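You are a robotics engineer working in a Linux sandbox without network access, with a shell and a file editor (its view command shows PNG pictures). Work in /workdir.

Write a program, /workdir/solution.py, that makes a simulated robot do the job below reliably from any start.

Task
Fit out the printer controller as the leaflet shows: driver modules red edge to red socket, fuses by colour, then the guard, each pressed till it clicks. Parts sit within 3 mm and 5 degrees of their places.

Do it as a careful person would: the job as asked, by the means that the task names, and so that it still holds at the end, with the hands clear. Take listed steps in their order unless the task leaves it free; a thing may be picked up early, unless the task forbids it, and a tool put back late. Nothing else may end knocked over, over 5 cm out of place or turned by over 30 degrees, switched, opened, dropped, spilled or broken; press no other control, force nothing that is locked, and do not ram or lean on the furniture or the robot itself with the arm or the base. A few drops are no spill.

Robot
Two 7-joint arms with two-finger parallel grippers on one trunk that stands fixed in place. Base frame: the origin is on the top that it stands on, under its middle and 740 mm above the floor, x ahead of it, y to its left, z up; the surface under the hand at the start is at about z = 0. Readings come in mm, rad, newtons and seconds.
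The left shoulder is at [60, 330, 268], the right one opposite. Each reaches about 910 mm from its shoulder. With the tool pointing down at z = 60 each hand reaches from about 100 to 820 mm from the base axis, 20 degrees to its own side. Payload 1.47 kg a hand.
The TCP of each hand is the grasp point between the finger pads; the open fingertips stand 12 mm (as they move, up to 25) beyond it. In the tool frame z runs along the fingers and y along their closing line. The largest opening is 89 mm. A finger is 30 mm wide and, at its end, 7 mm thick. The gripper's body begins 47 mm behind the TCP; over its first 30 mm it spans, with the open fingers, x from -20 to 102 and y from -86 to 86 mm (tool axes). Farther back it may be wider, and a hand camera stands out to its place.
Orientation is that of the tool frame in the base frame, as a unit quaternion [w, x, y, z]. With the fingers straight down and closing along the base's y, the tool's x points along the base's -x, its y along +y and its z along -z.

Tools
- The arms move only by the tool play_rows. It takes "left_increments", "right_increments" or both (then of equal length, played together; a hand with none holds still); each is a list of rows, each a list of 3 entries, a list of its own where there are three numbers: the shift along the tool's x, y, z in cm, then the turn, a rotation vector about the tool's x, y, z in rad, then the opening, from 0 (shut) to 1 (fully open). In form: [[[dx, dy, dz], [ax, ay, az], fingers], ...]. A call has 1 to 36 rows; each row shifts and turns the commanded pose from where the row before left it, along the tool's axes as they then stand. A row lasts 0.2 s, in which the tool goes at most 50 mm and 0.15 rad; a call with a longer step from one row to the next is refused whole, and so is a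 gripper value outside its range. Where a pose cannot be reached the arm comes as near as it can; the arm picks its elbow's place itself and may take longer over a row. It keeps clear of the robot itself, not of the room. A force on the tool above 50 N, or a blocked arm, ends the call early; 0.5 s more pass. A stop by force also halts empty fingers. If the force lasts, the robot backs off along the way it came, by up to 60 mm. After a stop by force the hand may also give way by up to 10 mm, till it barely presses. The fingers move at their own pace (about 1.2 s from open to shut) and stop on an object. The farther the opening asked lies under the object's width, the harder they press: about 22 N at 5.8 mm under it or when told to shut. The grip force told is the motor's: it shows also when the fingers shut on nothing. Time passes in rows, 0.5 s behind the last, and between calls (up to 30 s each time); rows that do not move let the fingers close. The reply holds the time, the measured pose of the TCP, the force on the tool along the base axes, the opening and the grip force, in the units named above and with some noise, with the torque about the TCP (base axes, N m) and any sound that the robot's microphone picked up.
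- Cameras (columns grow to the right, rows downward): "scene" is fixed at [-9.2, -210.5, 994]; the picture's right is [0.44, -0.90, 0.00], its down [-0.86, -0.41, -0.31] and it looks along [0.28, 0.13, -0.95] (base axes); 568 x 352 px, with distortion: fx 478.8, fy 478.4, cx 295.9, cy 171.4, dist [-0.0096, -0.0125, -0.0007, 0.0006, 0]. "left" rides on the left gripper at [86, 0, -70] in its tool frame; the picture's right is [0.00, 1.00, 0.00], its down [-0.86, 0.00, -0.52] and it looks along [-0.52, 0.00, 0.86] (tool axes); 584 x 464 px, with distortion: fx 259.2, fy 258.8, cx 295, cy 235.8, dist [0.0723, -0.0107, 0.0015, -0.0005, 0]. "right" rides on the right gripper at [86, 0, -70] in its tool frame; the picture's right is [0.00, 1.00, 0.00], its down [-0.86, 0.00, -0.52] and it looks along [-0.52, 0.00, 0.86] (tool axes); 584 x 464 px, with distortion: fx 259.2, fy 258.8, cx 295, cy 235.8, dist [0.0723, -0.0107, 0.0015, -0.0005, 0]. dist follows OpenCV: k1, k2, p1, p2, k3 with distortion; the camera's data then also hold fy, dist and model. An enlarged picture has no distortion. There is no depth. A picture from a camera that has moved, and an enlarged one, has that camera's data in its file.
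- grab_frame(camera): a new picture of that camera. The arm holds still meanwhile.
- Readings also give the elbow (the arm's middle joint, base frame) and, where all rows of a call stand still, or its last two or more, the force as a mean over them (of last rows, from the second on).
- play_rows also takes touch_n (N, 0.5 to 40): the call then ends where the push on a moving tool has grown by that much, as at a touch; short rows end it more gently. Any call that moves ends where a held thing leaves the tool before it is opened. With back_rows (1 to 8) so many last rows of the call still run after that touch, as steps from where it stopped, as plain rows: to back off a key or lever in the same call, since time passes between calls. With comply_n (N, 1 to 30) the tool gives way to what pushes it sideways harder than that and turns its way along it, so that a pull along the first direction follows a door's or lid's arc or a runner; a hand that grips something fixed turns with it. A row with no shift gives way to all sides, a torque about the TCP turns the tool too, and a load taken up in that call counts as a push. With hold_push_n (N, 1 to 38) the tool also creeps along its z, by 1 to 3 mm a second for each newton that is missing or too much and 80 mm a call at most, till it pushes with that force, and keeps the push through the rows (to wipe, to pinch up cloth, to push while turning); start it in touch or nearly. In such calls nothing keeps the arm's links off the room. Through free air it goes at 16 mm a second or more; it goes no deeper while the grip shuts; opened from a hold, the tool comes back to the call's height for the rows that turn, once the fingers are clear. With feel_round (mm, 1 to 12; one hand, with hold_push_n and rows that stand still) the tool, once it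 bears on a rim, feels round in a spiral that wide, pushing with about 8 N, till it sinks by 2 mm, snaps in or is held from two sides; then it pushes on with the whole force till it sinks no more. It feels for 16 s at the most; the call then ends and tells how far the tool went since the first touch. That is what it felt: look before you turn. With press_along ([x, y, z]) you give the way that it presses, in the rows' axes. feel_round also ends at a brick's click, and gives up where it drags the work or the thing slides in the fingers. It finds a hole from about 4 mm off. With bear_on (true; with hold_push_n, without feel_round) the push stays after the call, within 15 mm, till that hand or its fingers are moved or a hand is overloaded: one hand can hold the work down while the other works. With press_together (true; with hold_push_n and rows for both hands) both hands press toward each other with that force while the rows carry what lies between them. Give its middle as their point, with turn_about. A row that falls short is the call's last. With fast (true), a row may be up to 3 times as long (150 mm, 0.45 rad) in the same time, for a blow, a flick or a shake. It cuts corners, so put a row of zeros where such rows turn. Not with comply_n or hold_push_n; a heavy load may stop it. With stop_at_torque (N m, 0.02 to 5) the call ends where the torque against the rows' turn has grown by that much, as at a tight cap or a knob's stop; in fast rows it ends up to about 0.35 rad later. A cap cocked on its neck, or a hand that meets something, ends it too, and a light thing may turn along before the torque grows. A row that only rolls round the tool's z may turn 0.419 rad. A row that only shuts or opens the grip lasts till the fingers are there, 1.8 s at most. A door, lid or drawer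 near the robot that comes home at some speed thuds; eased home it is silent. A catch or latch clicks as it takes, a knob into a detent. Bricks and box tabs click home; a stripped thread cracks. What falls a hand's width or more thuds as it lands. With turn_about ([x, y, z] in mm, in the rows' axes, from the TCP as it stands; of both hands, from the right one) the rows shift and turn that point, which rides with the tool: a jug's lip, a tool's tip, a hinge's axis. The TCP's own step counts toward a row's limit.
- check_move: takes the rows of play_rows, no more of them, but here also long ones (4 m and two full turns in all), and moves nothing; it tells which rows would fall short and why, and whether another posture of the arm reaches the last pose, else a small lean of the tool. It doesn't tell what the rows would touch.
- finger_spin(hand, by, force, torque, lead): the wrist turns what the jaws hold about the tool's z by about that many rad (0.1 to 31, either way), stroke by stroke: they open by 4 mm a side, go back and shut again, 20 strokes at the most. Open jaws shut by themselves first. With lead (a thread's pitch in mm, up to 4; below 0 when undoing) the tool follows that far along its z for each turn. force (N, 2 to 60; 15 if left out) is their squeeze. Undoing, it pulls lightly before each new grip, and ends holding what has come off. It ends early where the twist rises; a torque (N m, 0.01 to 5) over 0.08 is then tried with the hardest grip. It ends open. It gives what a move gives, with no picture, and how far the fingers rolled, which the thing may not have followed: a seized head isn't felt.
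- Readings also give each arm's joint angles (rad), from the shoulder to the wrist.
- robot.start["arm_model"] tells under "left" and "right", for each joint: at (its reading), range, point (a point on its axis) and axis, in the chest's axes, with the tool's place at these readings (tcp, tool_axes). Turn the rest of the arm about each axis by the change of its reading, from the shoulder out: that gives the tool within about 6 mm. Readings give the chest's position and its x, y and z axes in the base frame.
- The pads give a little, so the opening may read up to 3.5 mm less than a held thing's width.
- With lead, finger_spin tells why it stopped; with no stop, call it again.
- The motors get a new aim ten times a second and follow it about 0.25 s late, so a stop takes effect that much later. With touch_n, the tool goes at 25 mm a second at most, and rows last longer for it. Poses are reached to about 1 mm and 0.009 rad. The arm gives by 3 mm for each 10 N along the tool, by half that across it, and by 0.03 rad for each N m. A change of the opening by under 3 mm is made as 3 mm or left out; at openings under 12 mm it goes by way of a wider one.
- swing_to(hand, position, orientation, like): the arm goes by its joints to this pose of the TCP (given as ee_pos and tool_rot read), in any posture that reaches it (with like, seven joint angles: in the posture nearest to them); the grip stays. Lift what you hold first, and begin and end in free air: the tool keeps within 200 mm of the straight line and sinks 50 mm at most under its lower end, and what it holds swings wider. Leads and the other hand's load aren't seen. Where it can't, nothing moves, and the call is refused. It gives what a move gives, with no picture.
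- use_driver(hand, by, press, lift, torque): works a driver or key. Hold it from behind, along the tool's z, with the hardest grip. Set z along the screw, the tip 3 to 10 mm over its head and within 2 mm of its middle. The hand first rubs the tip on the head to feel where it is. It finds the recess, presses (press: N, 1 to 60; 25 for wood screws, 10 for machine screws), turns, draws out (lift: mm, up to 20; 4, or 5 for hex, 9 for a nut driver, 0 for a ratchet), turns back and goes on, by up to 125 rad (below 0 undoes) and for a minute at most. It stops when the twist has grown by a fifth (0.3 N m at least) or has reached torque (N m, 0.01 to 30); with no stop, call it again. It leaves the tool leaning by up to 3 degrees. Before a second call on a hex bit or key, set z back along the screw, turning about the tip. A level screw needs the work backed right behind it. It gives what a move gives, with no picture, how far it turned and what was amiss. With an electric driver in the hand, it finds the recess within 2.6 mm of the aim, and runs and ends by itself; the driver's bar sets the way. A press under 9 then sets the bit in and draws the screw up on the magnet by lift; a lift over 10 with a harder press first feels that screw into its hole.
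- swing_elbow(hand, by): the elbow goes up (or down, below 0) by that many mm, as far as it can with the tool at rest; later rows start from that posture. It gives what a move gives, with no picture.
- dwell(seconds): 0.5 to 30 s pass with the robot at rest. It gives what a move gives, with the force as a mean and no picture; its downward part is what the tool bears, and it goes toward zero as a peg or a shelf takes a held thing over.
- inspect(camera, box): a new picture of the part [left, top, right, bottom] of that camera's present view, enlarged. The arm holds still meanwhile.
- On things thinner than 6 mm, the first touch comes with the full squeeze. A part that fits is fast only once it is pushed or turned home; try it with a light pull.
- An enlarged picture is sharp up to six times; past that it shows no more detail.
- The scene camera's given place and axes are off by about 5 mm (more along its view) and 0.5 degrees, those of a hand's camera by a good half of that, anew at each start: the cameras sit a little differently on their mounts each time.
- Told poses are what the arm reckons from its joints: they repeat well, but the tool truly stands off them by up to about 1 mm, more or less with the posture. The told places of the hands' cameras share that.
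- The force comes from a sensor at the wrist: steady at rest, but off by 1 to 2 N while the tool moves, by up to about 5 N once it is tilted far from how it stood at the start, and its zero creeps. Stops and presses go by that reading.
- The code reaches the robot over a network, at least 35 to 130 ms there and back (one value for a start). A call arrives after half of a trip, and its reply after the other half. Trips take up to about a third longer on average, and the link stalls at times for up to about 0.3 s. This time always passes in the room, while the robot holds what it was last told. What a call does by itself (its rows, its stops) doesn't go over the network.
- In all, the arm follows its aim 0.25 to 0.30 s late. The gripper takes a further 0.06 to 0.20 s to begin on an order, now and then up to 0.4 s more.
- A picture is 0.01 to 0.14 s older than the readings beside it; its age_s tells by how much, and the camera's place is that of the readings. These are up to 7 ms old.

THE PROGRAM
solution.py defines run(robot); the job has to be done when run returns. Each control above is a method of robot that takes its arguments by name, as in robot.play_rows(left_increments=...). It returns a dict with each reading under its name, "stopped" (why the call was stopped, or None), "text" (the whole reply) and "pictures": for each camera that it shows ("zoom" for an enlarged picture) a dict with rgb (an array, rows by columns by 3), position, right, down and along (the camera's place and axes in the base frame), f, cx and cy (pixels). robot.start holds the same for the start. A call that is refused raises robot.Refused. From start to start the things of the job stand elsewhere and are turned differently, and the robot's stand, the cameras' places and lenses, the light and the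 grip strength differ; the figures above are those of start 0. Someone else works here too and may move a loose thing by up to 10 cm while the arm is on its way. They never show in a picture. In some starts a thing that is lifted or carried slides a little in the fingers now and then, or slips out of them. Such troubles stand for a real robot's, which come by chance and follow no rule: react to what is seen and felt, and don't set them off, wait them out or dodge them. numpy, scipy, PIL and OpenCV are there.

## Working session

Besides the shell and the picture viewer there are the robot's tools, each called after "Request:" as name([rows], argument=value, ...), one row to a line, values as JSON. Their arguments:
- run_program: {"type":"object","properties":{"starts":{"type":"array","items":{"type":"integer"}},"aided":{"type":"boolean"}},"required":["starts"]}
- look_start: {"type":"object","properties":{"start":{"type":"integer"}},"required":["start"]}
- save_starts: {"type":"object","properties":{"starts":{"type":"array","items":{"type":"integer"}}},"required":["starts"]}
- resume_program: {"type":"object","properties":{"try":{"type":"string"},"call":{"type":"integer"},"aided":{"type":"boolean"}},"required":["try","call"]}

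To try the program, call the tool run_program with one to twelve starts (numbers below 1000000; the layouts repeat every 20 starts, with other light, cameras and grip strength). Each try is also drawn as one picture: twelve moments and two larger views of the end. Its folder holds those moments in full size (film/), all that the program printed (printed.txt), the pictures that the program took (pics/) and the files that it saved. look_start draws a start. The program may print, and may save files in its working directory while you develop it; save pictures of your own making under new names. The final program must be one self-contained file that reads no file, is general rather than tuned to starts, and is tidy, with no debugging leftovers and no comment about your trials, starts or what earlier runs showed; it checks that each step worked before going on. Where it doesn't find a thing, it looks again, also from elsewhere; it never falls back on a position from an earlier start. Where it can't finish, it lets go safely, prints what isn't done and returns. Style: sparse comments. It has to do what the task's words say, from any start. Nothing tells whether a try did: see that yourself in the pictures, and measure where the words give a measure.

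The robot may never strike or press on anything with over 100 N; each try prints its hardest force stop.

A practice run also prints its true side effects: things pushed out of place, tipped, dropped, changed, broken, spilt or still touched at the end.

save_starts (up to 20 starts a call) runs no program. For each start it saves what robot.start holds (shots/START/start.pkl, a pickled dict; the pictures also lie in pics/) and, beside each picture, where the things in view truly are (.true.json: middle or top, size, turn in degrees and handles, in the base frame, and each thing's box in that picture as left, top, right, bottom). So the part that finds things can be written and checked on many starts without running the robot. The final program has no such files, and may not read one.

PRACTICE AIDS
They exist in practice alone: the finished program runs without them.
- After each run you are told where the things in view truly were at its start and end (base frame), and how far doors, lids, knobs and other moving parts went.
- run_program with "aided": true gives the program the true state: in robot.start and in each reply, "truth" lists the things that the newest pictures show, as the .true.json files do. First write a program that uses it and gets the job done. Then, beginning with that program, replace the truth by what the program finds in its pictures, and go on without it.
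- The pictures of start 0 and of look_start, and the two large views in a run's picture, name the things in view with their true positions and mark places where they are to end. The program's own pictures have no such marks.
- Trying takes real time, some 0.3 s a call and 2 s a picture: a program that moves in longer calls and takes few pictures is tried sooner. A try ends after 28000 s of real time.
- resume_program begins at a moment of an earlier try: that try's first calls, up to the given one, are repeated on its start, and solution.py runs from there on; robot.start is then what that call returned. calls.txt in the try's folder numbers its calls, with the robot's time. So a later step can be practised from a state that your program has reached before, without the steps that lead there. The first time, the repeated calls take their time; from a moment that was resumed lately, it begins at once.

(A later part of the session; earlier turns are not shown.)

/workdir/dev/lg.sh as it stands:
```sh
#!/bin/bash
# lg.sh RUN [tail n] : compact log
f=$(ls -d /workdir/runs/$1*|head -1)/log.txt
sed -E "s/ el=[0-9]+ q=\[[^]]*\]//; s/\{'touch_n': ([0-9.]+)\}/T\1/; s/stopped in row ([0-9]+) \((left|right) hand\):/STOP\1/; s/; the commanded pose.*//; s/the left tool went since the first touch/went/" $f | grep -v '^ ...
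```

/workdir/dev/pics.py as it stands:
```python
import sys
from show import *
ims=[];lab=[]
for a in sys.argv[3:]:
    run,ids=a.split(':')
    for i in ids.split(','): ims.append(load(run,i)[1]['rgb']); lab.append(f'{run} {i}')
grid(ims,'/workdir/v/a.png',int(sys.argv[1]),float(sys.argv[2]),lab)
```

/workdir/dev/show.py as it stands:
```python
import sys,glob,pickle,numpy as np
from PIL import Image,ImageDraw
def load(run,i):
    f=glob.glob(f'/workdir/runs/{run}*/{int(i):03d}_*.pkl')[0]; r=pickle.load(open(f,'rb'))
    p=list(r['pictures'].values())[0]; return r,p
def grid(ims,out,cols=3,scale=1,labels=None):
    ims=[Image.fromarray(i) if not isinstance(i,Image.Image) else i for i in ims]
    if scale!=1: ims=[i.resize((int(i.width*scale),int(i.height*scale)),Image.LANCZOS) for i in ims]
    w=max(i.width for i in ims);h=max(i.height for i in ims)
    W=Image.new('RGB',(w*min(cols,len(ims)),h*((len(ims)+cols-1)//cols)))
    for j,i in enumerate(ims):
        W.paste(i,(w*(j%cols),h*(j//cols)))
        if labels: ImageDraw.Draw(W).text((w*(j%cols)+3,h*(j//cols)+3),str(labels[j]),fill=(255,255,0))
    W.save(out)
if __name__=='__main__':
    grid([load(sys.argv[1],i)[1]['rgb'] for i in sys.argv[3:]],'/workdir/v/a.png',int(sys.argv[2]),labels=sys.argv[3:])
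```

Request:
run_program(starts=[0,22,23,24], aided=true)

```text
start 0: the program ran to its end; ended at 844 s after 453 calls; force stops 0; side effects: none; picture: runs/016_start0/film.png
truly, at the start (base frame, mm): printer controller middle [304.0, -179.0, 40.0], turned -81.0 degrees; blue driver module middle [270.0, 28.0, 16.0], turned -145.0 degrees; blue driver module middle [219.0, -19.0, 16.0], turned -37.0 degrees; blue driver module middle [305.0, -15.0, 22.0], turned -90.0 degrees; gold driver module middle [233.0, 91.0, 11.0], turned 90.0 degrees; red blade fuse middle [315.0, 7.0, 11.0], turned 146.0 degrees; blue blade fuse middle [345.0, 45.0, 20.0], turned -90.0 degrees; board guard middle [275.0, -443.0, 20.0], turned -51.0 degrees; controller leaflet middle [499.0, -207.0, 133.0], turned -92.0 degrees; module board middle [290.0, 15.0, 10.0], turned -90.0 degrees; guard board middle [310.0, -415.0, 5.0], turned -87.0 degrees
truly, at the end (base frame, mm): printer controller middle [304.0, -179.0, 40.0], turned -81.0 degrees; blue driver module middle [270.0, 25.0, 16.0], turned -146.0 degrees; blue driver module middle [219.0, -21.0, 16.0], turned -37.0 degrees; blue driver module middle [304.0, -19.0, 22.0], turned -90.0 degrees; gold driver module middle [416.0, 407.0, 7.0], turned 49.0 degrees; red blade fuse middle [106.0, 98.0, 10.0], turned 66.0 degrees; blue blade fuse middle [345.0, 42.0, 20.0], turned -91.0 degrees; board guard middle [304.0, -179.0, 83.0], turned 99.0 degrees; controller leaflet middle [499.0, -207.0, 133.0], turned -92.0 degrees; module board middle [289.0, 12.0, 10.0], turned -91.0 degrees; guard board middle [310.0, -415.0, 5.0], turned -87.0 degrees
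trying again: the board is no longer where it was
trying again: the left arm was stopped: stopped in row 12 (left hand): the held thing left the tool; the commanded pose is now the measured one
trying again: the left arm was stopped: stopped in row 25 (left hand): the held thing left the tool; the commanded pose is now the measured one
trying again: the left arm was stopped: stopped in row 7 (left hand): the held thing left the tool; the commanded pose is now the measured one
trying again: the left arm was stopped: stopped in row 7 (left hand): the held thing left the tool; the commanded pose is now the measured one
trying again: the fingers met something on their way to the blue fuse
trying again: the orange guard does not lie in the fingers as it should
trying again: the right arm was stopped: stopped in row 5 (right hand): the force on the tool changed by as much as was asked; the commanded pose now lies on the row's line, as far along as the tool got
fitted [0, 0, 1]; 807s real, 844s sim, 134 pictures

start 22: the program ran to its end; ended at 941 s after 508 calls; force stops 0; side effects: none; picture: runs/016_start22/film.png
truly, at the start (base frame, mm): printer controller middle [277.0, -72.0, 40.0], turned 168.0 degrees; blue driver module middle [332.0, 180.0, 16.0], turned -10.0 degrees; blue driver module middle [268.0, 53.0, 16.0], turned 11.0 degrees; blue driver module middle [309.0, 53.0, 16.0], turned 138.0 degrees; gold driver module middle [177.0, 153.0, 7.0], turned -179.0 degrees; red blade fuse middle [355.0, 37.0, 2.0], turned -69.0 degrees; blue blade fuse middle [345.0, 145.0, 20.0], turned -90.0 degrees; board guard middle [248.0, -365.0, 20.0], turned -71.0 degrees; controller leaflet middle [518.0, -217.0, 133.0], turned -89.0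 degrees; guard board middle [288.0, -304.0, 5.0], turned -87.0 degrees; module board middle [290.0, 115.0, 10.0], turned -90.0 degrees
truly, at the end (base frame, mm): printer controller middle [277.0, -72.0, 40.0], turned 168.0 degrees; blue driver module middle [332.0, 180.0, 16.0], turned -10.0 degrees; blue driver module middle [268.0, 53.0, 16.0], turned 11.0 degrees; blue driver module middle [309.0, 53.0, 16.0], turned 138.0 degrees; gold driver module middle [177.0, 153.0, 7.0], turned -179.0 degrees; red blade fuse middle [378.0, 45.0, 2.0], turned -68.0 degrees; blue blade fuse middle [298.0, -52.0, 51.0], turned -12.0 degrees; board guard middle [248.0, -365.0, 20.0], turned -71.0 degrees; guard board middle [288.0, -304.0, 5.0], turned -87.0 degrees; controller leaflet middle [518.0, -217.0, 133.0], turned -89.0 degrees
trying again: the fingers did not close squarely on the red fuse
trying again: the fingers did not close squarely on the red fuse
trying again: the fingers did not close squarely on the red fuse
trying again: the fingers met something on their way to the blue fuse
trying again: the blue fuse is not in its seat
trying again: no blue fuse is to be seen
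trying again: the orange guard cannot be gripped where it lies
trying again: the orange guard cannot be gripped where it lies
trying again: the orange guard cannot be gripped where it lies
fitted [0, 0, 0]; 825s real, 941s sim, 150 pictures

start 23: the program ran to its end; ended at 1189 s after 633 calls; force stops 0; side effects: none; picture: runs/016_start23/film.png
truly, at the start (base frame, mm): printer controller middle [306.0, -183.0, 40.0], turned 76.0 degrees; blue driver module middle [305.0, 54.0, 22.0], turned -85.0 degrees; blue driver module middle [231.0, -30.0, 16.0], turned 139.0 degrees; blue driver module middle [334.0, -34.0, 16.0], turned 76.0 degrees; gold driver module middle [248.0, 73.0, 16.0], turned -136.0 degrees; red blade fuse middle [351.0, -2.0, 20.0], turned -85.0 degrees; blue blade fuse middle [344.0, 89.0, 11.0], turned 65.0 degrees; board guard middle [288.0, -453.0, 20.0], turned 106.0 degrees; controller leaflet middle [516.0, -227.0, 133.0], turned -87.0 degrees; module board middle [293.0, 23.0, 10.0], turned -85.0 degrees; guard board middle [309.0, -424.0, 5.0], turned -99.0 degrees
truly, at the end (base frame, mm): printer controller middle [306.0, -183.0, 40.0], turned 75.0 degrees; blue driver module middle [306.0, 53.0, 22.0], turned -84.0 degrees; blue driver module middle [233.0, -31.0, 16.0], turned 139.0 degrees; blue driver module middle [338.0, -34.0, 16.0], turned 79.0 degrees; gold driver module middle [249.0, 71.0, 16.0], turned -135.0 degrees; red blade fuse middle [316.0, -239.0, 51.0], turned 75.0 degrees; blue blade fuse middle [325.0, -205.0, 51.0], turned 77.0 degrees; board guard middle [288.0, -453.0, 20.0], turned 106.0 degrees; guard board middle [309.0, -424.0, 5.0], turned -99.0 degrees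; controller leaflet middle [516.0, -227.0, 133.0], turned -87.0 degrees
trying again: the red fuse does not click home
trying again: the fingers met something on their way to the red fuse
trying again: the red fuse is not in its seat
trying again: the left arm was stopped: stopped in row 11 (left hand): the held thing left the tool; the commanded pose is now the measured one
trying again: the orange guard cannot be gripped where it lies
trying again: the orange guard cannot be gripped where it lies
trying again: the orange guard cannot be gripped where it lies
fitted [0, 1, 0]; 1110s real, 1189s sim, 161 pictures

start 24: the program ran to its end; ended at 1048 s after 545 calls; force stops 0; side effects: none; picture: runs/016_start24/film.png
truly, at the start (base frame, mm): printer controller middle [258.0, -156.0, 40.0], turned -175.0 degrees; blue driver module middle [329.0, 73.0, 16.0], turned -178.0 degrees; blue driver module middle [227.0, -12.0, 16.0], turned -172.0 degrees; blue driver module middle [282.0, 29.0, 16.0], turned 112.0 degrees; gold driver module middle [232.0, 80.0, 16.0], turned 110.0 degrees; red blade fuse middle [370.0, -24.0, 2.0], turned 64.0 degrees; blue blade fuse middle [387.0, 28.0, 2.0], turned 4.0 degrees; board guard middle [250.0, -460.0, 20.0], turned 111.0 degrees; controller leaflet middle [487.0, -264.0, 133.0], turned -91.0 degrees; module board middle [282.0, 38.0, 10.0], turned -106.0 degrees; guard board middle [289.0, -407.0, 5.0], turned -95.0 degrees
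truly, at the end (base frame, mm): printer controller middle [258.0, -156.0, 40.0], turned -175.0 degrees; blue driver module middle [329.0, 73.0, 16.0], turned -178.0 degrees; blue driver module middle [227.0, -12.0, 16.0], turned -172.0 degrees; blue driver module middle [282.0, 29.0, 16.0], turned 112.0 degrees; gold driver module middle [232.0, 80.0, 16.0], turned 110.0 degrees; red blade fuse middle [370.0, -24.0, 2.0], turned 64.0 degrees; blue blade fuse middle [387.0, 28.0, 2.0], turned 4.0 degrees; board guard middle [302.0, -331.0, 20.0], turned 180.0 degrees; guard board middle [289.0, -407.0, 5.0], turned -95.0 degrees; controller leaflet middle [488.0, -264.0, 133.0], turned -90.0 degrees; module board middle [282.0, 38.0, 10.0], turned -106.0 degrees
trying again: no red fuse is to be seen
trying again: no red fuse is to be seen
trying again: no red fuse is to be seen
trying again: no blue fuse is to be seen
trying again: no blue fuse is to be seen
trying again: no blue fuse is to be seen
trying again: the orange guard cannot be gripped where it lies
trying again: the orange guard does not lie in the fingers as it should
trying again: the orange guard cannot be gripped where it lies
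fitted [0, 0, 0]; 910s real, 1048s sim, 186 pictures
```

```bash
cd /workdir; W=150 dev/lg.sh 016_start0 | awk '/< plan/{p=1} p' | grep -v -E 'check:|find |locate' | head -100
```

```text
< plan 4s red fuse at [317.  10.  12.] tilt 85 -> lay axis 0 w 19.2 open 28.2 lean 1 twist -74 hold at [ 0.  0. 24.] phi 85
[61] l 27  t=118.6 p=[316.8, 11.4, 120.3] w=28.1 F=[0.2, -0.2, 0.1]  
[62] l 14 T5 t=122.0 p=[316.8, 11.8, 61.1] w=28.1 F=[0.0, 0.0, -0.1]  
   track red fuse 0.97 d=[ 0.44  1.11 -0.97] 1.9deg zoom#20
[64] l 7 T4 t=124.2 p=[317.5, 13.6, 45.1] w=28.1 F=[-0.2, -0.1, 0.1]  
[65] l 6  t=126.0 p=[317.4, 13.2, 45.8] w=28.1 F=[-0.2, -0.3, 0.2]  
[66] l 6  t=127.8 p=[317.9, 12.2, 45.3] w=28.1 F=[0.0, -0.1, 0.1]  
[67] l 14 T3.5 t=131.1 p=[317.7, 12.1, 34.2] w=28.4 F=[-0.5, 0.2, 2.9]  
[68] l 4  t=132.5 p=[317.6, 12.2, 34.3] w=28.1 F=[-0.2, 0.0, 0.7]  
[69] l 4  t=134.3 p=[317.7, 12.1, 34.5] w=19.2 F=[0.3, -0.6, 0.8]  
[70] l 7  t=136.3 p=[317.5, 11.8, 59.4] w=19.2 F=[-0.2, -0.2, 0.2]  
[71] l 5  t=137.9 p=[317.4, 11.9, 79.5] w=19.2 F=[-0.1, -0.1, -0.1]  
   track red fuse 0.85 d=[-0.5 -0.6 -0.3] 1.4deg zoom#21
< check_held 1s G [ 1.   0.1 23.8] turned 1.4
< pick 21s 
< take 128s 
[75] l 20  t=142.7 p=[388.8, 293.0, 118.9] w=19.2 F=[-0.1, -0.4, -0.1]  
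[76] l 15 T5 t=146.3 p=[389.4, 293.1, 55.3] w=19.2 F=[-0.1, -0.4, 0.4]  
   track red fuse 0.88 d=[-0.09 -0.08 -0.07] 0.2deg zoom#22
< check_held 1s G [ 1.   0.1 23.8] turned 1.4
[78] l 8 T4 t=148.6 p=[389.2, 293.2, 33.0] w=19.2 F=[0.0, -0.2, 0.1]  
   height 6.84
[79] l 12 T3.5 t=151.1 p=[389.3, 293.3, 25.6] w=19.2 F=[-0.3, -0.4, 0.7] STOP10 the force on the tool changed by as much as was asked
   height -0.56
[80] l 4  t=152.9 p=[389.3, 293.4, 25.5] w=28.4 F=[-0.1, -0.1, 0.0]  
[81] l 7  t=154.9 p=[389.3, 292.4, 50.6] w=28.4 F=[-0.2, -0.3, -0.2]  
[83] l 12  t=157.9 p=[384.5, 267.2, 119.3] w=88.7 F=[0.1, -0.1, 0.1]  
[84] l 3 T5 t=159.1 p=[384.1, 267.2, 116.3] w=88.7 F=[0.0, -0.3, 0.4]  
[87] l 19  t=163.6 p=[414.7, 293.6, 119.6] w=88.7 F=[-0.2, -0.4, 0.2]  
[88] l 3 T5 t=164.8 p=[414.9, 293.6, 115.8] w=88.7 F=[0.0, -0.2, 0.1]  
< lay 15s 
< deliver 24s 
< plan 1s red fuse at [389. 290.   3.] tilt 86 -> stand axis 0 w 19.2 open 28.2 lean 61 twist -84 hold at [-12.    0.   25.5] phi 25
[92] l 19  t=170.4 p=[388.8, 307.1, 120.0] w=28.1 F=[0.4, 0.1, 0.4]  
[93] l 16 T5 t=174.2 p=[388.5, 306.9, 51.4] w=28.1 F=[0.5, 0.5, 0.5]  
   track red fuse 0.86 d=[ 0.01  0.9  -0.34] 1.1deg zoom#25
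[95] l 6 T4 t=176.1 p=[387.9, 308.1, 35.4] w=28.1 F=[0.3, 0.6, 0.5]  
[96] l 6  t=177.8 p=[388.1, 308.1, 35.5] w=28.1 F=[0.5, 0.2, 0.7]  
[97] l 15 T3.5 t=181.4 p=[388.6, 308.2, 25.0] w=28.1 F=[0.3, 0.3, 1.2] STOP15 the force on the tool changed by as much as was asked
[98] l 4  t=183.2 p=[388.6, 308.2, 25.1] w=19.2 F=[0.4, 0.3, 1.1]  
[99] l 7  t=185.2 p=[388.4, 308.4, 49.5] w=19.2 F=[0.3, 0.4, 0.5]  
[100] l 5  t=186.8 p=[387.9, 308.1, 70.0] w=19.2 F=[0.2, 0.4, 0.4]  
   track red fuse 0.64 d=[ 0.31 -0.49 -0.24] 1.7deg zoom#26
< check_held 1s G [-11.9  -0.3  25.8] turned 1.8
< pick 16s 
< take 17s 
[104] l 23  t=192.4 p=[323.8, -15.1, 127.2] w=19.2 F=[0.0, -0.1, 0.2]  
[105] l 14 T5 t=195.8 p=[323.4, -14.7, 70.6] w=19.2 F=[0.0, 0.0, 0.3]  
   track red fuse 0.58 d=[ 3.06 -4.82 -0.99] 30.1deg zoom#27
< check_held 0s G [-14.3  -5.1  28. ] turned 28.3
   refit board 0.94 d=[0.16 0.03 0.2 ] 0.4deg zoom#27
[107] l 10 T4 t=199.0 p=[314.5, -19.1, 41.5] w=19.2 F=[0.0, -0.2, 0.1]  
[108] l 6  t=200.8 p=[314.6, -18.8, 41.0] w=19.2 F=[0.2, 0.0, 0.1]  
[109] l 6  t=202.7 p=[314.7, -18.5, 40.6] w=19.2 F=[-0.1, 0.2, 0.3]  
[110] l 6  t=204.5 p=[314.3, -18.7, 40.9] w=19.2 F=[0.1, 0.1, 0.2]  
[111] l 6  t=206.3 p=[314.4, -18.5, 40.3] w=19.2 F=[0.2, 0.3, 0.2]  
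   track red fuse 0.63 d=[ 0.68 -0.06  0.33] 2.5deg zoom#28
< check_held 0s G [-15.   -5.3  28.3] turned 30.4
   refit board 0.30 d=[ 0.11 -0.46 -0.63] 0.0deg zoom#28
!!! TROUBLE in line_up: the board is no longer where it was z#28
[113] l 7  t=208.7 p=[314.0, -18.6, 65.3] w=19.2 F=[-0.1, -0.1, -0.1]  
[114] l 6  t=210.5 p=[314.3, -18.2, 95.5] w=19.2 F=[0.1, -0.2, -0.1]  
[116] l 12  t=213.5 p=[269.4, -1.1, 330.6] w=19.2 F=[0.1, -0.3, 0.3]  
[120] l 11  t=222.5 p=[242.9, 8.2, 133.3] w=19.2 F=[0.1, -0.1, -0.1]  
[121] l 3 T5 t=223.7 p=[243.0, 8.1, 132.2] w=19.2 F=[-0.1, -0.2, 0.1]  
[124] l 19  t=228.2 p=[282.5, 1.6, 132.7] w=19.2 F=[0.1, -0.2, 0.1]  
[125] l 3 T5 t=229.4 p=[282.4, 1.6, 132.7] w=19.2 F=[-0.2, -0.4, 0.2]  
[128] l 19  t=234.5 p=[282.9, -21.9, 139.4] w=10.0 F=[0.0, -0.6, 0.1] STOP12 the held thing left the tool
!!! TROUBLE in survey: the left arm was stopped: STOP12 the held thing left the tool
[129] l 4  t=236.1 p=[282.8, -21.9, 139.3] w=14.8 F=[0.0, -0.3, 0.2]  
[130] l 7  t=238.1 p=[282.8, -21.5, 164.6] w=14.8 F=[0.0, 0.0, 0.3]  
[131] l 6  t=239.9 p=[283.0, -21.7, 194.3] w=14.8 F=[-0.2, -0.1, -0.1]  
[133] l 11  t=242.7 p=[269.7, 0.5, 330.7] w=14.8 F=[0.0, -0.3, 0.0]  
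[137] l 11  t=252.6 p=[243.7, 10.0, 132.7] w=88.7 F=[0.0, -0.3, 0.1]  
[140] l 19  t=257.1 p=[283.5, 4.3, 132.8] w=88.7 F=[0.0, -0.3, 0.2]  
[143] l 19  t=264.3 p=[282.6, -31.9, 142.4] w=88.7 F=[-0.2, -0.5, -0.1]  
[146] l 19  t=268.9 p=[322.2, -36.7, 142.6] w=88.7 F=[0.1, -0.2, 0.4]  
[149] l 19  t=274.7 p=[319.1, 2.8, 142.2] w=88.7 F=[-0.2, -0.2, 0.2]  
[152] l 35  t=285.1 p=[199.4, -32.1, 132.9] w=88.7 F=[-0.1, -0.5, 0.4]  
[155] l 19  t=289.6 p=[238.0, -44.4, 132.9] w=88.7 F=[-0.1, -0.1, 0.2]  
[158] l 19  t=296.7 p=[325.2, 26.1, 140.9] w=88.7 F=[0.0, -0.4, 0.2]  
[161] l 19  t=301.2 p=[365.9, 27.3, 141.0] w=88.7 F=[-0.3, -0.3, 0.0]  
[164] l 19  t=306.5 p=[210.1, 74.9, 124.5] w=88.7 F=[-0.1, -0.3, 0.1]  
[167] l 19  t=311.0 p=[249.9, 69.5, 124.4] w=88.7 F=[0.0, -0.3, 0.1]  
[170] l 11  t=315.5 p=[329.9, 251.1, 331.0] w=88.7 F=[-0.2, -0.1, 0.0]  
[174] l 27  t=321.7 p=[81.9, 94.8, 122.0] w=88.7 F=[0.0, -0.4, 0.0]  
[177] l 19  t=326.2 p=[116.2, 73.7, 122.0] w=88.7 F=[-0.3, -0.2, -0.1]  
< survey 77s 
< recover 80s 
< plan 1s NONE
< plan 5s gold module at [236.  87.  13.] tilt 76 -> lay axis 1 w 15.0 open 24.0 lean 31 twist 3 hold at [-15.    0.   18.7] phi 105
[181] l 11  t=336.0 p=[245.8, 91.1, 128.2] w=24.0 F=[0.0, 0.2, 0.3]  
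[182] l 16 T5 t=339.8 p=[244.9, 90.4, 61.7] w=24.0 F=[0.4, 0.0, 0.4]  
   track gold module 1.00 d=[ 0.17  0.24 -0.04] 0.3deg zoom#50
[184] l 6 T4 t=341.7 p=[243.0, 89.4, 46.1] w=24.0 F=[0.3, 0.1, 0.5]  
[185] l 6  t=343.5 p=[243.0, 88.5, 46.9] w=24.0 F=[0.3, 0.0, 0.4]  
[186] l 6  t=345.3 p=[243.2, 88.6, 46.9] w=24.0 F=[0.4, 0.3, 0.4]  
[187] l 6  t=347.1 p=[244.1, 89.3, 46.8] w=24.0 F=[0.2, 0.3, 0.4]  
[188] l 6  t=348.9 p=[243.1, 88.4, 46.6] w=24.0 F=[0.0, 0.2, 0.3]  
[189] l 6  t=350.6 p=[244.1, 88.5, 46.3] w=24.0 F=[0.2, 0.3, 0.5]  
```

```bash
cd /workdir; python3 dev/pics.py 3 0.8 016_start0:20,21,22,25,26,27,28
```

```text
(no output)
```

View /workdir/v/a.png

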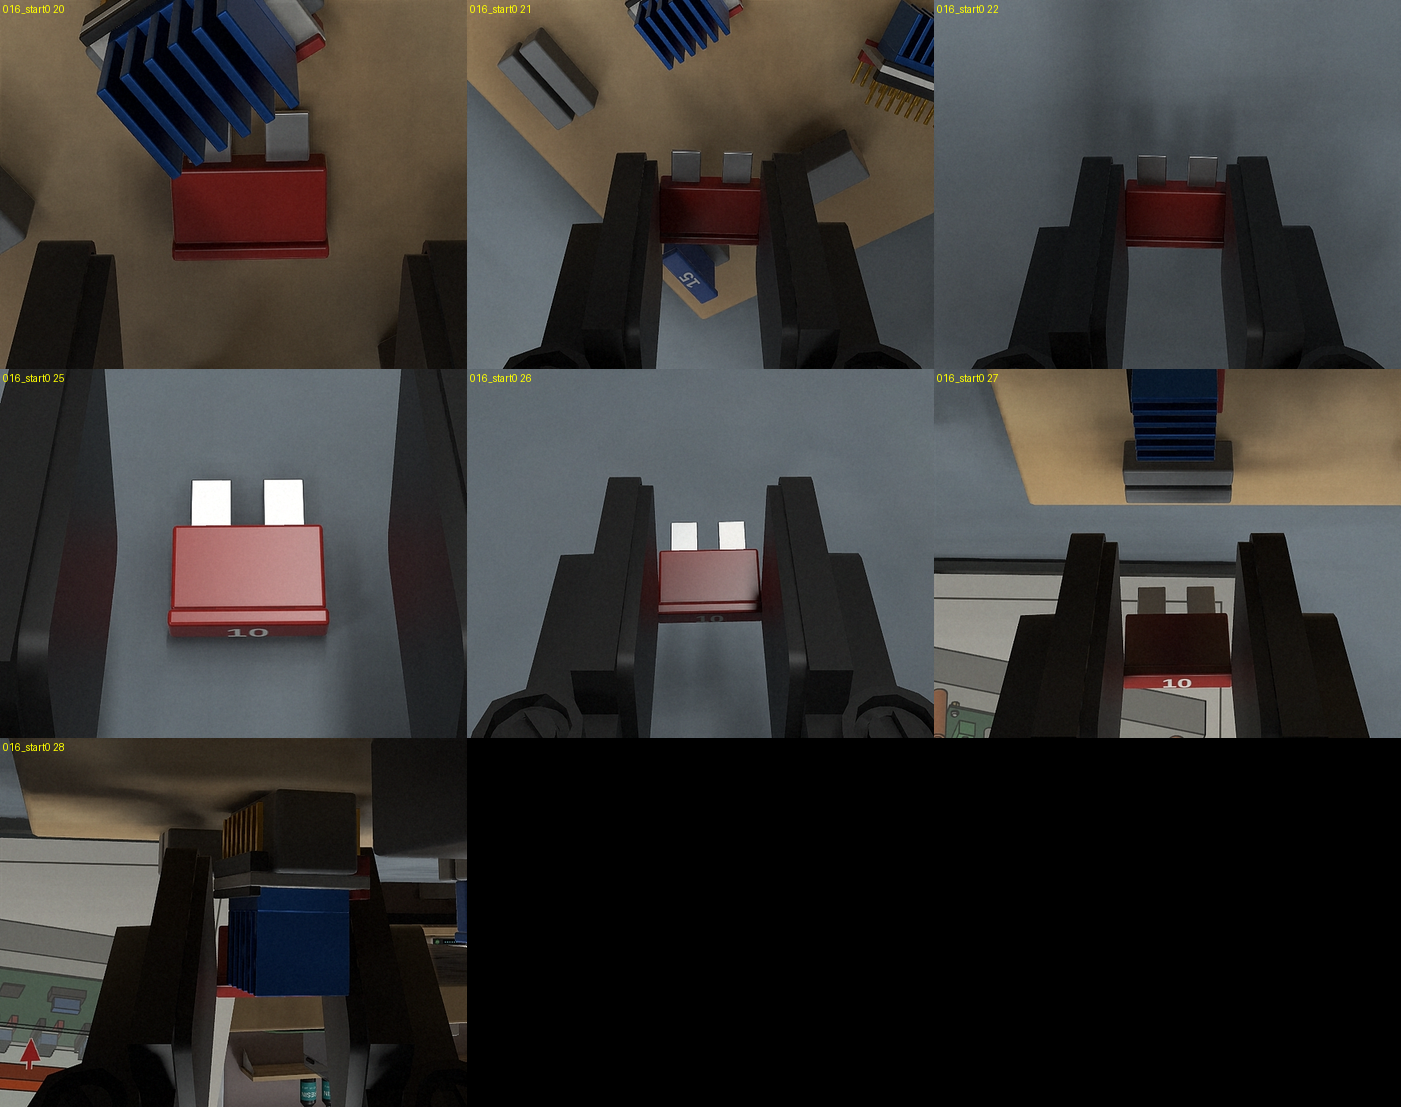

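```bash
cd /workdir; W=140 dev/lg.sh 016_start0 | awk '/\[189\]/{p=1} p' | grep -v -E 'check:|find |locate|w=88.7|l 6  t|r 6  t' | head -130
```

```text
[190] l 15 T3.5 t=354.0 p=[242.3, 86.6, 34.9] w=24.0 F=[0.5, 0.3, 0.8] STOP14 the force on the tool changed by as much as was asked
[191] l 4  t=355.8 p=[241.7, 86.5, 35.5] w=15.1 F=[-0.5, 0.3, 2.7]  
[192] l 7  t=357.8 p=[245.9, 90.4, 59.3] w=15.1 F=[0.3, 0.1, 0.2]  
[193] l 5  t=359.4 p=[245.6, 90.0, 79.0] w=15.1 F=[0.4, 0.1, 0.4]  
   track gold module 0.88 d=[-0.87  1.07 -0.41] 5.1deg zoom#51
< check_held 1s G [-16.1  -0.   17.8] turned 5.1
< pick 22s 
< take 28s 
[197] l 25  t=365.1 p=[352.5, 309.2, 120.8] w=4.1 F=[0.0, -0.4, 0.4] STOP25 the held thing left the tool
!!! TROUBLE in deliver: the left arm was stopped: STOP25 the held thing left the tool
[198] l 4  t=366.7 p=[352.4, 309.2, 120.7] w=8.0 F=[0.1, -0.6, 0.1]  
[199] l 7  t=368.7 p=[351.7, 309.4, 146.0] w=8.0 F=[0.2, -0.4, -0.1]  
< use 0s 
[201] l 4  t=372.1 p=[352.1, 309.0, 175.7] w=13.3 F=[0.0, 0.0, 0.3]  
[203] l 36  t=380.0 p=[273.1, 9.1, 325.0] w=13.3 F=[0.2, -0.5, 0.3]  
[204] l 3  t=381.2 p=[270.6, 0.2, 330.3] w=13.3 F=[0.0, 0.0, 0.3]  
[218] l 0 {'hand': 'left', 'position': [340.0, 280.0, 400.0], 'orientation': [0.0, 0.9960992860926269, -0.08823951635043689, 0.0], 'like': [
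< survey 76s 
< recover 77s 
< plan 2s blue fuse at [346.  41.  24.] tilt 0 -> seat axis 1 w 5.2 open 14.2 lean 0 twist -46 hold at [ 0.   0.  19.1] phi 0
[245] l 19  t=463.6 p=[346.4, 39.5, 118.5] w=13.6 F=[0.0, -0.6, 0.0]  
[246] l 13 T5 t=466.8 p=[346.2, 40.3, 67.2] w=13.6 F=[0.0, -0.5, 0.2]  
   track blue fuse 0.97 d=[-0.04  0.03  0.02] 0.5deg zoom#65
[248] l 6 T4 t=468.6 p=[345.9, 40.3, 52.8] w=13.6 F=[-0.1, -0.4, 0.2]  
[249] l 15 T3.5 t=472.2 p=[346.2, 39.9, 40.4] w=13.6 F=[-0.3, -0.4, 0.0]  
[250] l 4  t=474.0 p=[346.3, 40.5, 41.9] w=5.3 F=[0.4, -1.3, 2.8]  
[251] l 7  t=475.7 p=[346.0, 40.6, 66.2] w=0.0 F=[0.0, -0.5, 0.0] STOP7 the held thing left the tool
!!! TROUBLE in pick: the left arm was stopped: STOP7 the held thing left the tool
[252] l 4  t=477.3 p=[345.9, 40.5, 66.2] w=4.1 F=[-0.2, -0.5, 0.0]  
[253] l 7  t=479.3 p=[346.1, 40.4, 91.4] w=4.1 F=[0.2, -0.3, -0.1]  
[256] l 19  t=485.5 p=[270.1, 0.0, 329.8] w=4.1 F=[0.2, -0.5, 0.1]  
< survey 68s 
< recover 71s 
< plan 2s blue fuse at [345.  40.  24.] tilt 1 -> seat axis 1 w 5.2 open 14.2 lean 6 twist -45 hold at [ 5.   0.  19.9] phi 5
[294] l 19  t=562.3 p=[344.5, 42.5, 120.0] w=13.9 F=[0.1, -0.6, -0.1]  
[295] l 13 T5 t=565.5 p=[344.3, 42.7, 68.3] w=13.9 F=[0.1, -0.6, 0.2]  
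   track blue fuse 0.96 d=[0.01 0.06 0.04] 0.7deg zoom#79
[297] l 6 T4 t=567.4 p=[344.5, 43.0, 53.6] w=13.9 F=[0.0, -0.3, 0.1]  
[300] l 14 T3.5 t=574.4 p=[345.0, 42.8, 42.5] w=13.9 F=[0.3, -0.5, 0.2]  
[301] l 4  t=576.2 p=[345.0, 42.5, 43.0] w=5.3 F=[0.9, -0.6, 2.1]  
[302] l 7  t=577.8 p=[345.0, 43.5, 67.8] w=0.0 F=[0.4, -0.5, 0.1] STOP7 the held thing left the tool
!!! TROUBLE in pick: the left arm was stopped: STOP7 the held thing left the tool
[303] l 4  t=579.3 p=[345.0, 43.5, 67.7] w=4.1 F=[0.3, -0.4, 0.0]  
[304] l 7  t=581.3 p=[345.3, 43.3, 93.3] w=4.1 F=[0.0, -0.3, 0.0]  
[307] l 19  t=587.6 p=[269.6, -0.6, 329.7] w=4.1 F=[0.0, -0.4, 0.2]  
[311] l 11  t=598.4 p=[242.9, 9.6, 132.5] w=88.4 F=[0.2, -0.3, 0.0]  
[314] l 19  t=602.9 p=[283.4, 3.2, 132.7] w=88.4 F=[0.0, -0.5, 0.1]  
[317] l 19  t=610.9 p=[281.1, -31.8, 142.1] w=88.4 F=[0.1, -0.2, 0.0]  
[320] l 19  t=615.4 p=[321.3, -37.1, 142.6] w=88.4 F=[-0.1, -0.3, 0.2]  
[323] l 19  t=621.6 p=[199.3, -33.0, 132.2] w=88.4 F=[0.3, -0.4, 0.0]  
[326] l 19  t=626.1 p=[237.0, -45.2, 132.4] w=88.4 F=[0.1, -0.4, 0.2]  
[329] l 19  t=633.5 p=[324.5, 25.0, 140.4] w=88.4 F=[0.1, -0.2, 0.4]  
[332] l 19  t=638.1 p=[364.4, 26.3, 140.6] w=88.4 F=[0.2, -0.3, 0.1]  
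[335] l 19  t=643.6 p=[426.0, 395.4, 120.3] w=88.4 F=[0.1, -0.3, 0.0]  
[338] l 19  t=648.1 p=[445.1, 430.8, 120.8] w=88.4 F=[0.1, -0.2, -0.1]  
< survey 63s 
< recover 67s 
< plan 2s blue fuse at [345.  42.  24.] tilt 1 -> seat axis 1 w 5.2 open 14.2 lean 4 twist -46 hold at [ 5.   0.  20.6] phi 5
[342] l 19  t=656.2 p=[343.6, 45.1, 120.2] w=13.9 F=[0.2, -0.3, -0.1]  
[343] l 13 T5 t=659.4 p=[343.7, 45.4, 69.5] w=13.9 F=[0.0, -0.4, -0.2]  
   track blue fuse 0.97 d=[0.14 0.07 0.06] 0.2deg zoom#92
[345] l 6 T4 t=661.3 p=[343.9, 45.8, 53.9] w=13.9 F=[0.1, -0.5, 0.0]  
[347] l 16 T3.5 t=666.9 p=[344.5, 45.5, 40.2] w=13.9 F=[0.4, -0.3, 0.0]  
!!! TROUBLE in pick: the fingers met something on their way to the blue fuse z#92
[348] l 4  t=668.6 p=[344.5, 45.5, 40.2] w=19.2 F=[0.2, -0.6, 0.0]  
[349] l 7  t=670.6 p=[344.5, 45.0, 65.4] w=19.2 F=[0.2, -0.3, 0.0]  
< use 3s 
< calibrate 17s 
< survey 61s 
< recover 62s 
< plan 1s orange guard at [ 272. -440.   22.] tilt 1 -> seat axis 1 w 13.0 open 22.0 lean 1 twist -23 hold at [ 0.   0.  16.4] phi 0
[391] r 27  t=754.9 p=[271.7, -439.3, 119.5] w=21.9 F=[-0.5, 0.0, 0.2]  
[392] r 14 T5 t=758.3 p=[271.4, -439.6, 64.9] w=21.9 F=[-0.3, 0.1, 0.3]  
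   track orange guard 0.64 d=[-0.08  0.49 -0.02] 1.1deg zoom#106
[394] r 6 T4 t=760.4 p=[271.6, -439.3, 49.6] w=21.9 F=[-0.4, 0.0, 0.4]  
[395] r 13 T3.5 t=763.6 p=[271.6, -439.2, 38.7] w=21.9 F=[-0.3, 0.1, 0.2]  
[396] r 4  t=765.4 p=[271.7, -439.2, 38.7] w=13.9 F=[-0.1, 0.2, 0.2]  
[397] r 7  t=767.4 p=[271.4, -439.6, 63.4] w=13.9 F=[-0.5, 0.1, -1.0]  
[398] r 4  t=768.8 p=[271.4, -439.5, 84.1] w=13.9 F=[-0.5, 0.1, -1.2]  
   track orange guard 0.44 d=[ 1.08  0.34 -0.03] 1.3deg zoom#109
!!! TROUBLE in check_held: the orange guard does not lie in the fingers as it should z#109
[402] r 7  t=771.6 p=[271.8, -439.6, 108.6] w=13.9 F=[-0.5, 0.2, -1.0]  
[405] r 35  t=781.1 p=[291.7, -340.7, 331.3] w=13.9 F=[-0.5, 0.1, -1.0]  
< survey 11s 
   track orange guard 0.50 d=[-1.02  1.05  0.1 ] 0.6deg zoom#114
< check_held 6s G [ 1.3  0.3 16.3] turned 0.6
< recover 21s 
[413] r 19  t=789.0 p=[298.6, -287.2, 123.7] w=13.9 F=[-0.4, 0.1, -0.7]  
[414] r 16 T5 t=790.6 p=[299.3, -287.6, 108.7] w=13.9 F=[-0.5, -0.2, 0.2] STOP5 the force on the tool changed by as much as was asked
!!! TROUBLE in deliver: the right arm was stopped: STOP5 the force on the tool changed by as much as was asked
[415] r 7  t=792.6 p=[298.3, -287.3, 134.2] w=13.9 F=[-0.5, 0.2, -0.9]  
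[418] r 19  t=799.0 p=[288.9, -339.3, 330.6] w=13.9 F=[-0.4, 0.0, -0.9]  
[422] r 28  t=807.8 p=[328.8, -519.6, 331.0] w=13.9 F=[-0.5, 0.3, -0.9]  
< survey 24s 
   track orange guard 0.49 d=[-0.01 -0.64 -0.02] 1.1deg zoom#121
< check_held 6s G [ 1.7  0.9 16.3] turned 1.7
< recover 34s 
[430] r 25  t=819.0 p=[301.7, -180.4, 131.1] w=13.9 F=[-0.5, 0.0, -0.8]  
   track orange guard 0.60 d=[-0.04 -0.09  0.13] 0.2deg zoom#124
< check_held 1s G [ 1.7  0.9 16.3] turned 1.7
   refit controller 0.79 d=[ 0.51 -0.49  0.13] 0.1deg zoom#124
[434] r 7 T4 t=821.8 p=[302.3, -181.2, 112.6] w=13.9 F=[-0.4, 0.4, -0.8]  
   track orange guard 0.56 d=[-0.08 -0.02  0.12] 0.2deg zoom#127
< check_held 1s G [ 1.7  0.9 16.3] turned 1.7
   refit controller 0.81 d=[-0.01  0.17 -0.26] 0.0deg zoom#127
[438] r 3 T4 t=823.9 p=[301.8, -180.3, 112.6] w=13.9 F=[-0.5, 0.2, -0.8]  
   track orange guard 0.55 d=[-0.05 -0.02  0.12] 0.2deg zoom#130
< check_held 1s G [ 1.7  0.9 16.3] turned 1.7
   refit controller 0.81 d=[-0.07  0.04  0.16] 0.0deg zoom#130
< line_up 17s miss [ -0.27   0.03 -13.09] 0.1deg
   height 13.09
[444] r 17 T3.5 t=829.8 p=[302.9, -180.4, 110.6] w=13.9 F=[-0.6, 0.2, -0.7] STOP4 the force on the tool changed by as much as was asked
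   height 11.29
[445] r 10 {'hold_push_n': 20, 'feel_round': 2.5} t=834.5 p=[304.7, -183.9, 101.5] w=13.9 F=[-0.1, -0.7, 0.6] STOP10 it sank and bears again
[446] r 4  t=836.3 p=[304.7, -183.9, 101.6] w=22.4 F=[-0.5, 0.4, 0.4]  
[447] r 7  t=838.3 p=[304.3, -184.1, 126.3] w=22.4 F=[-0.4, 0.1, 0.1]  
   refit controller 0.77 d=[ 0.13 -0.11 -0.05] 0.0deg zoom#133
   track orange guard 0.73 d=[-0.11 -0.3   0.64] 1.7deg zoom#133
< look_at_seat 3s True off [0.26 0.23 0.65] 1.7deg
< insert 32s 
< deliver 37s 
[451] r 4  t=840.5 p=[304.2, -184.2, 126.2] w=27.5 F=[-0.3, 0.2, 0.1]  
[452] r 7  t=842.5 p=[303.9, -184.2, 151.4] w=27.5 F=[-0.4, 0.3, 0.0]  
```

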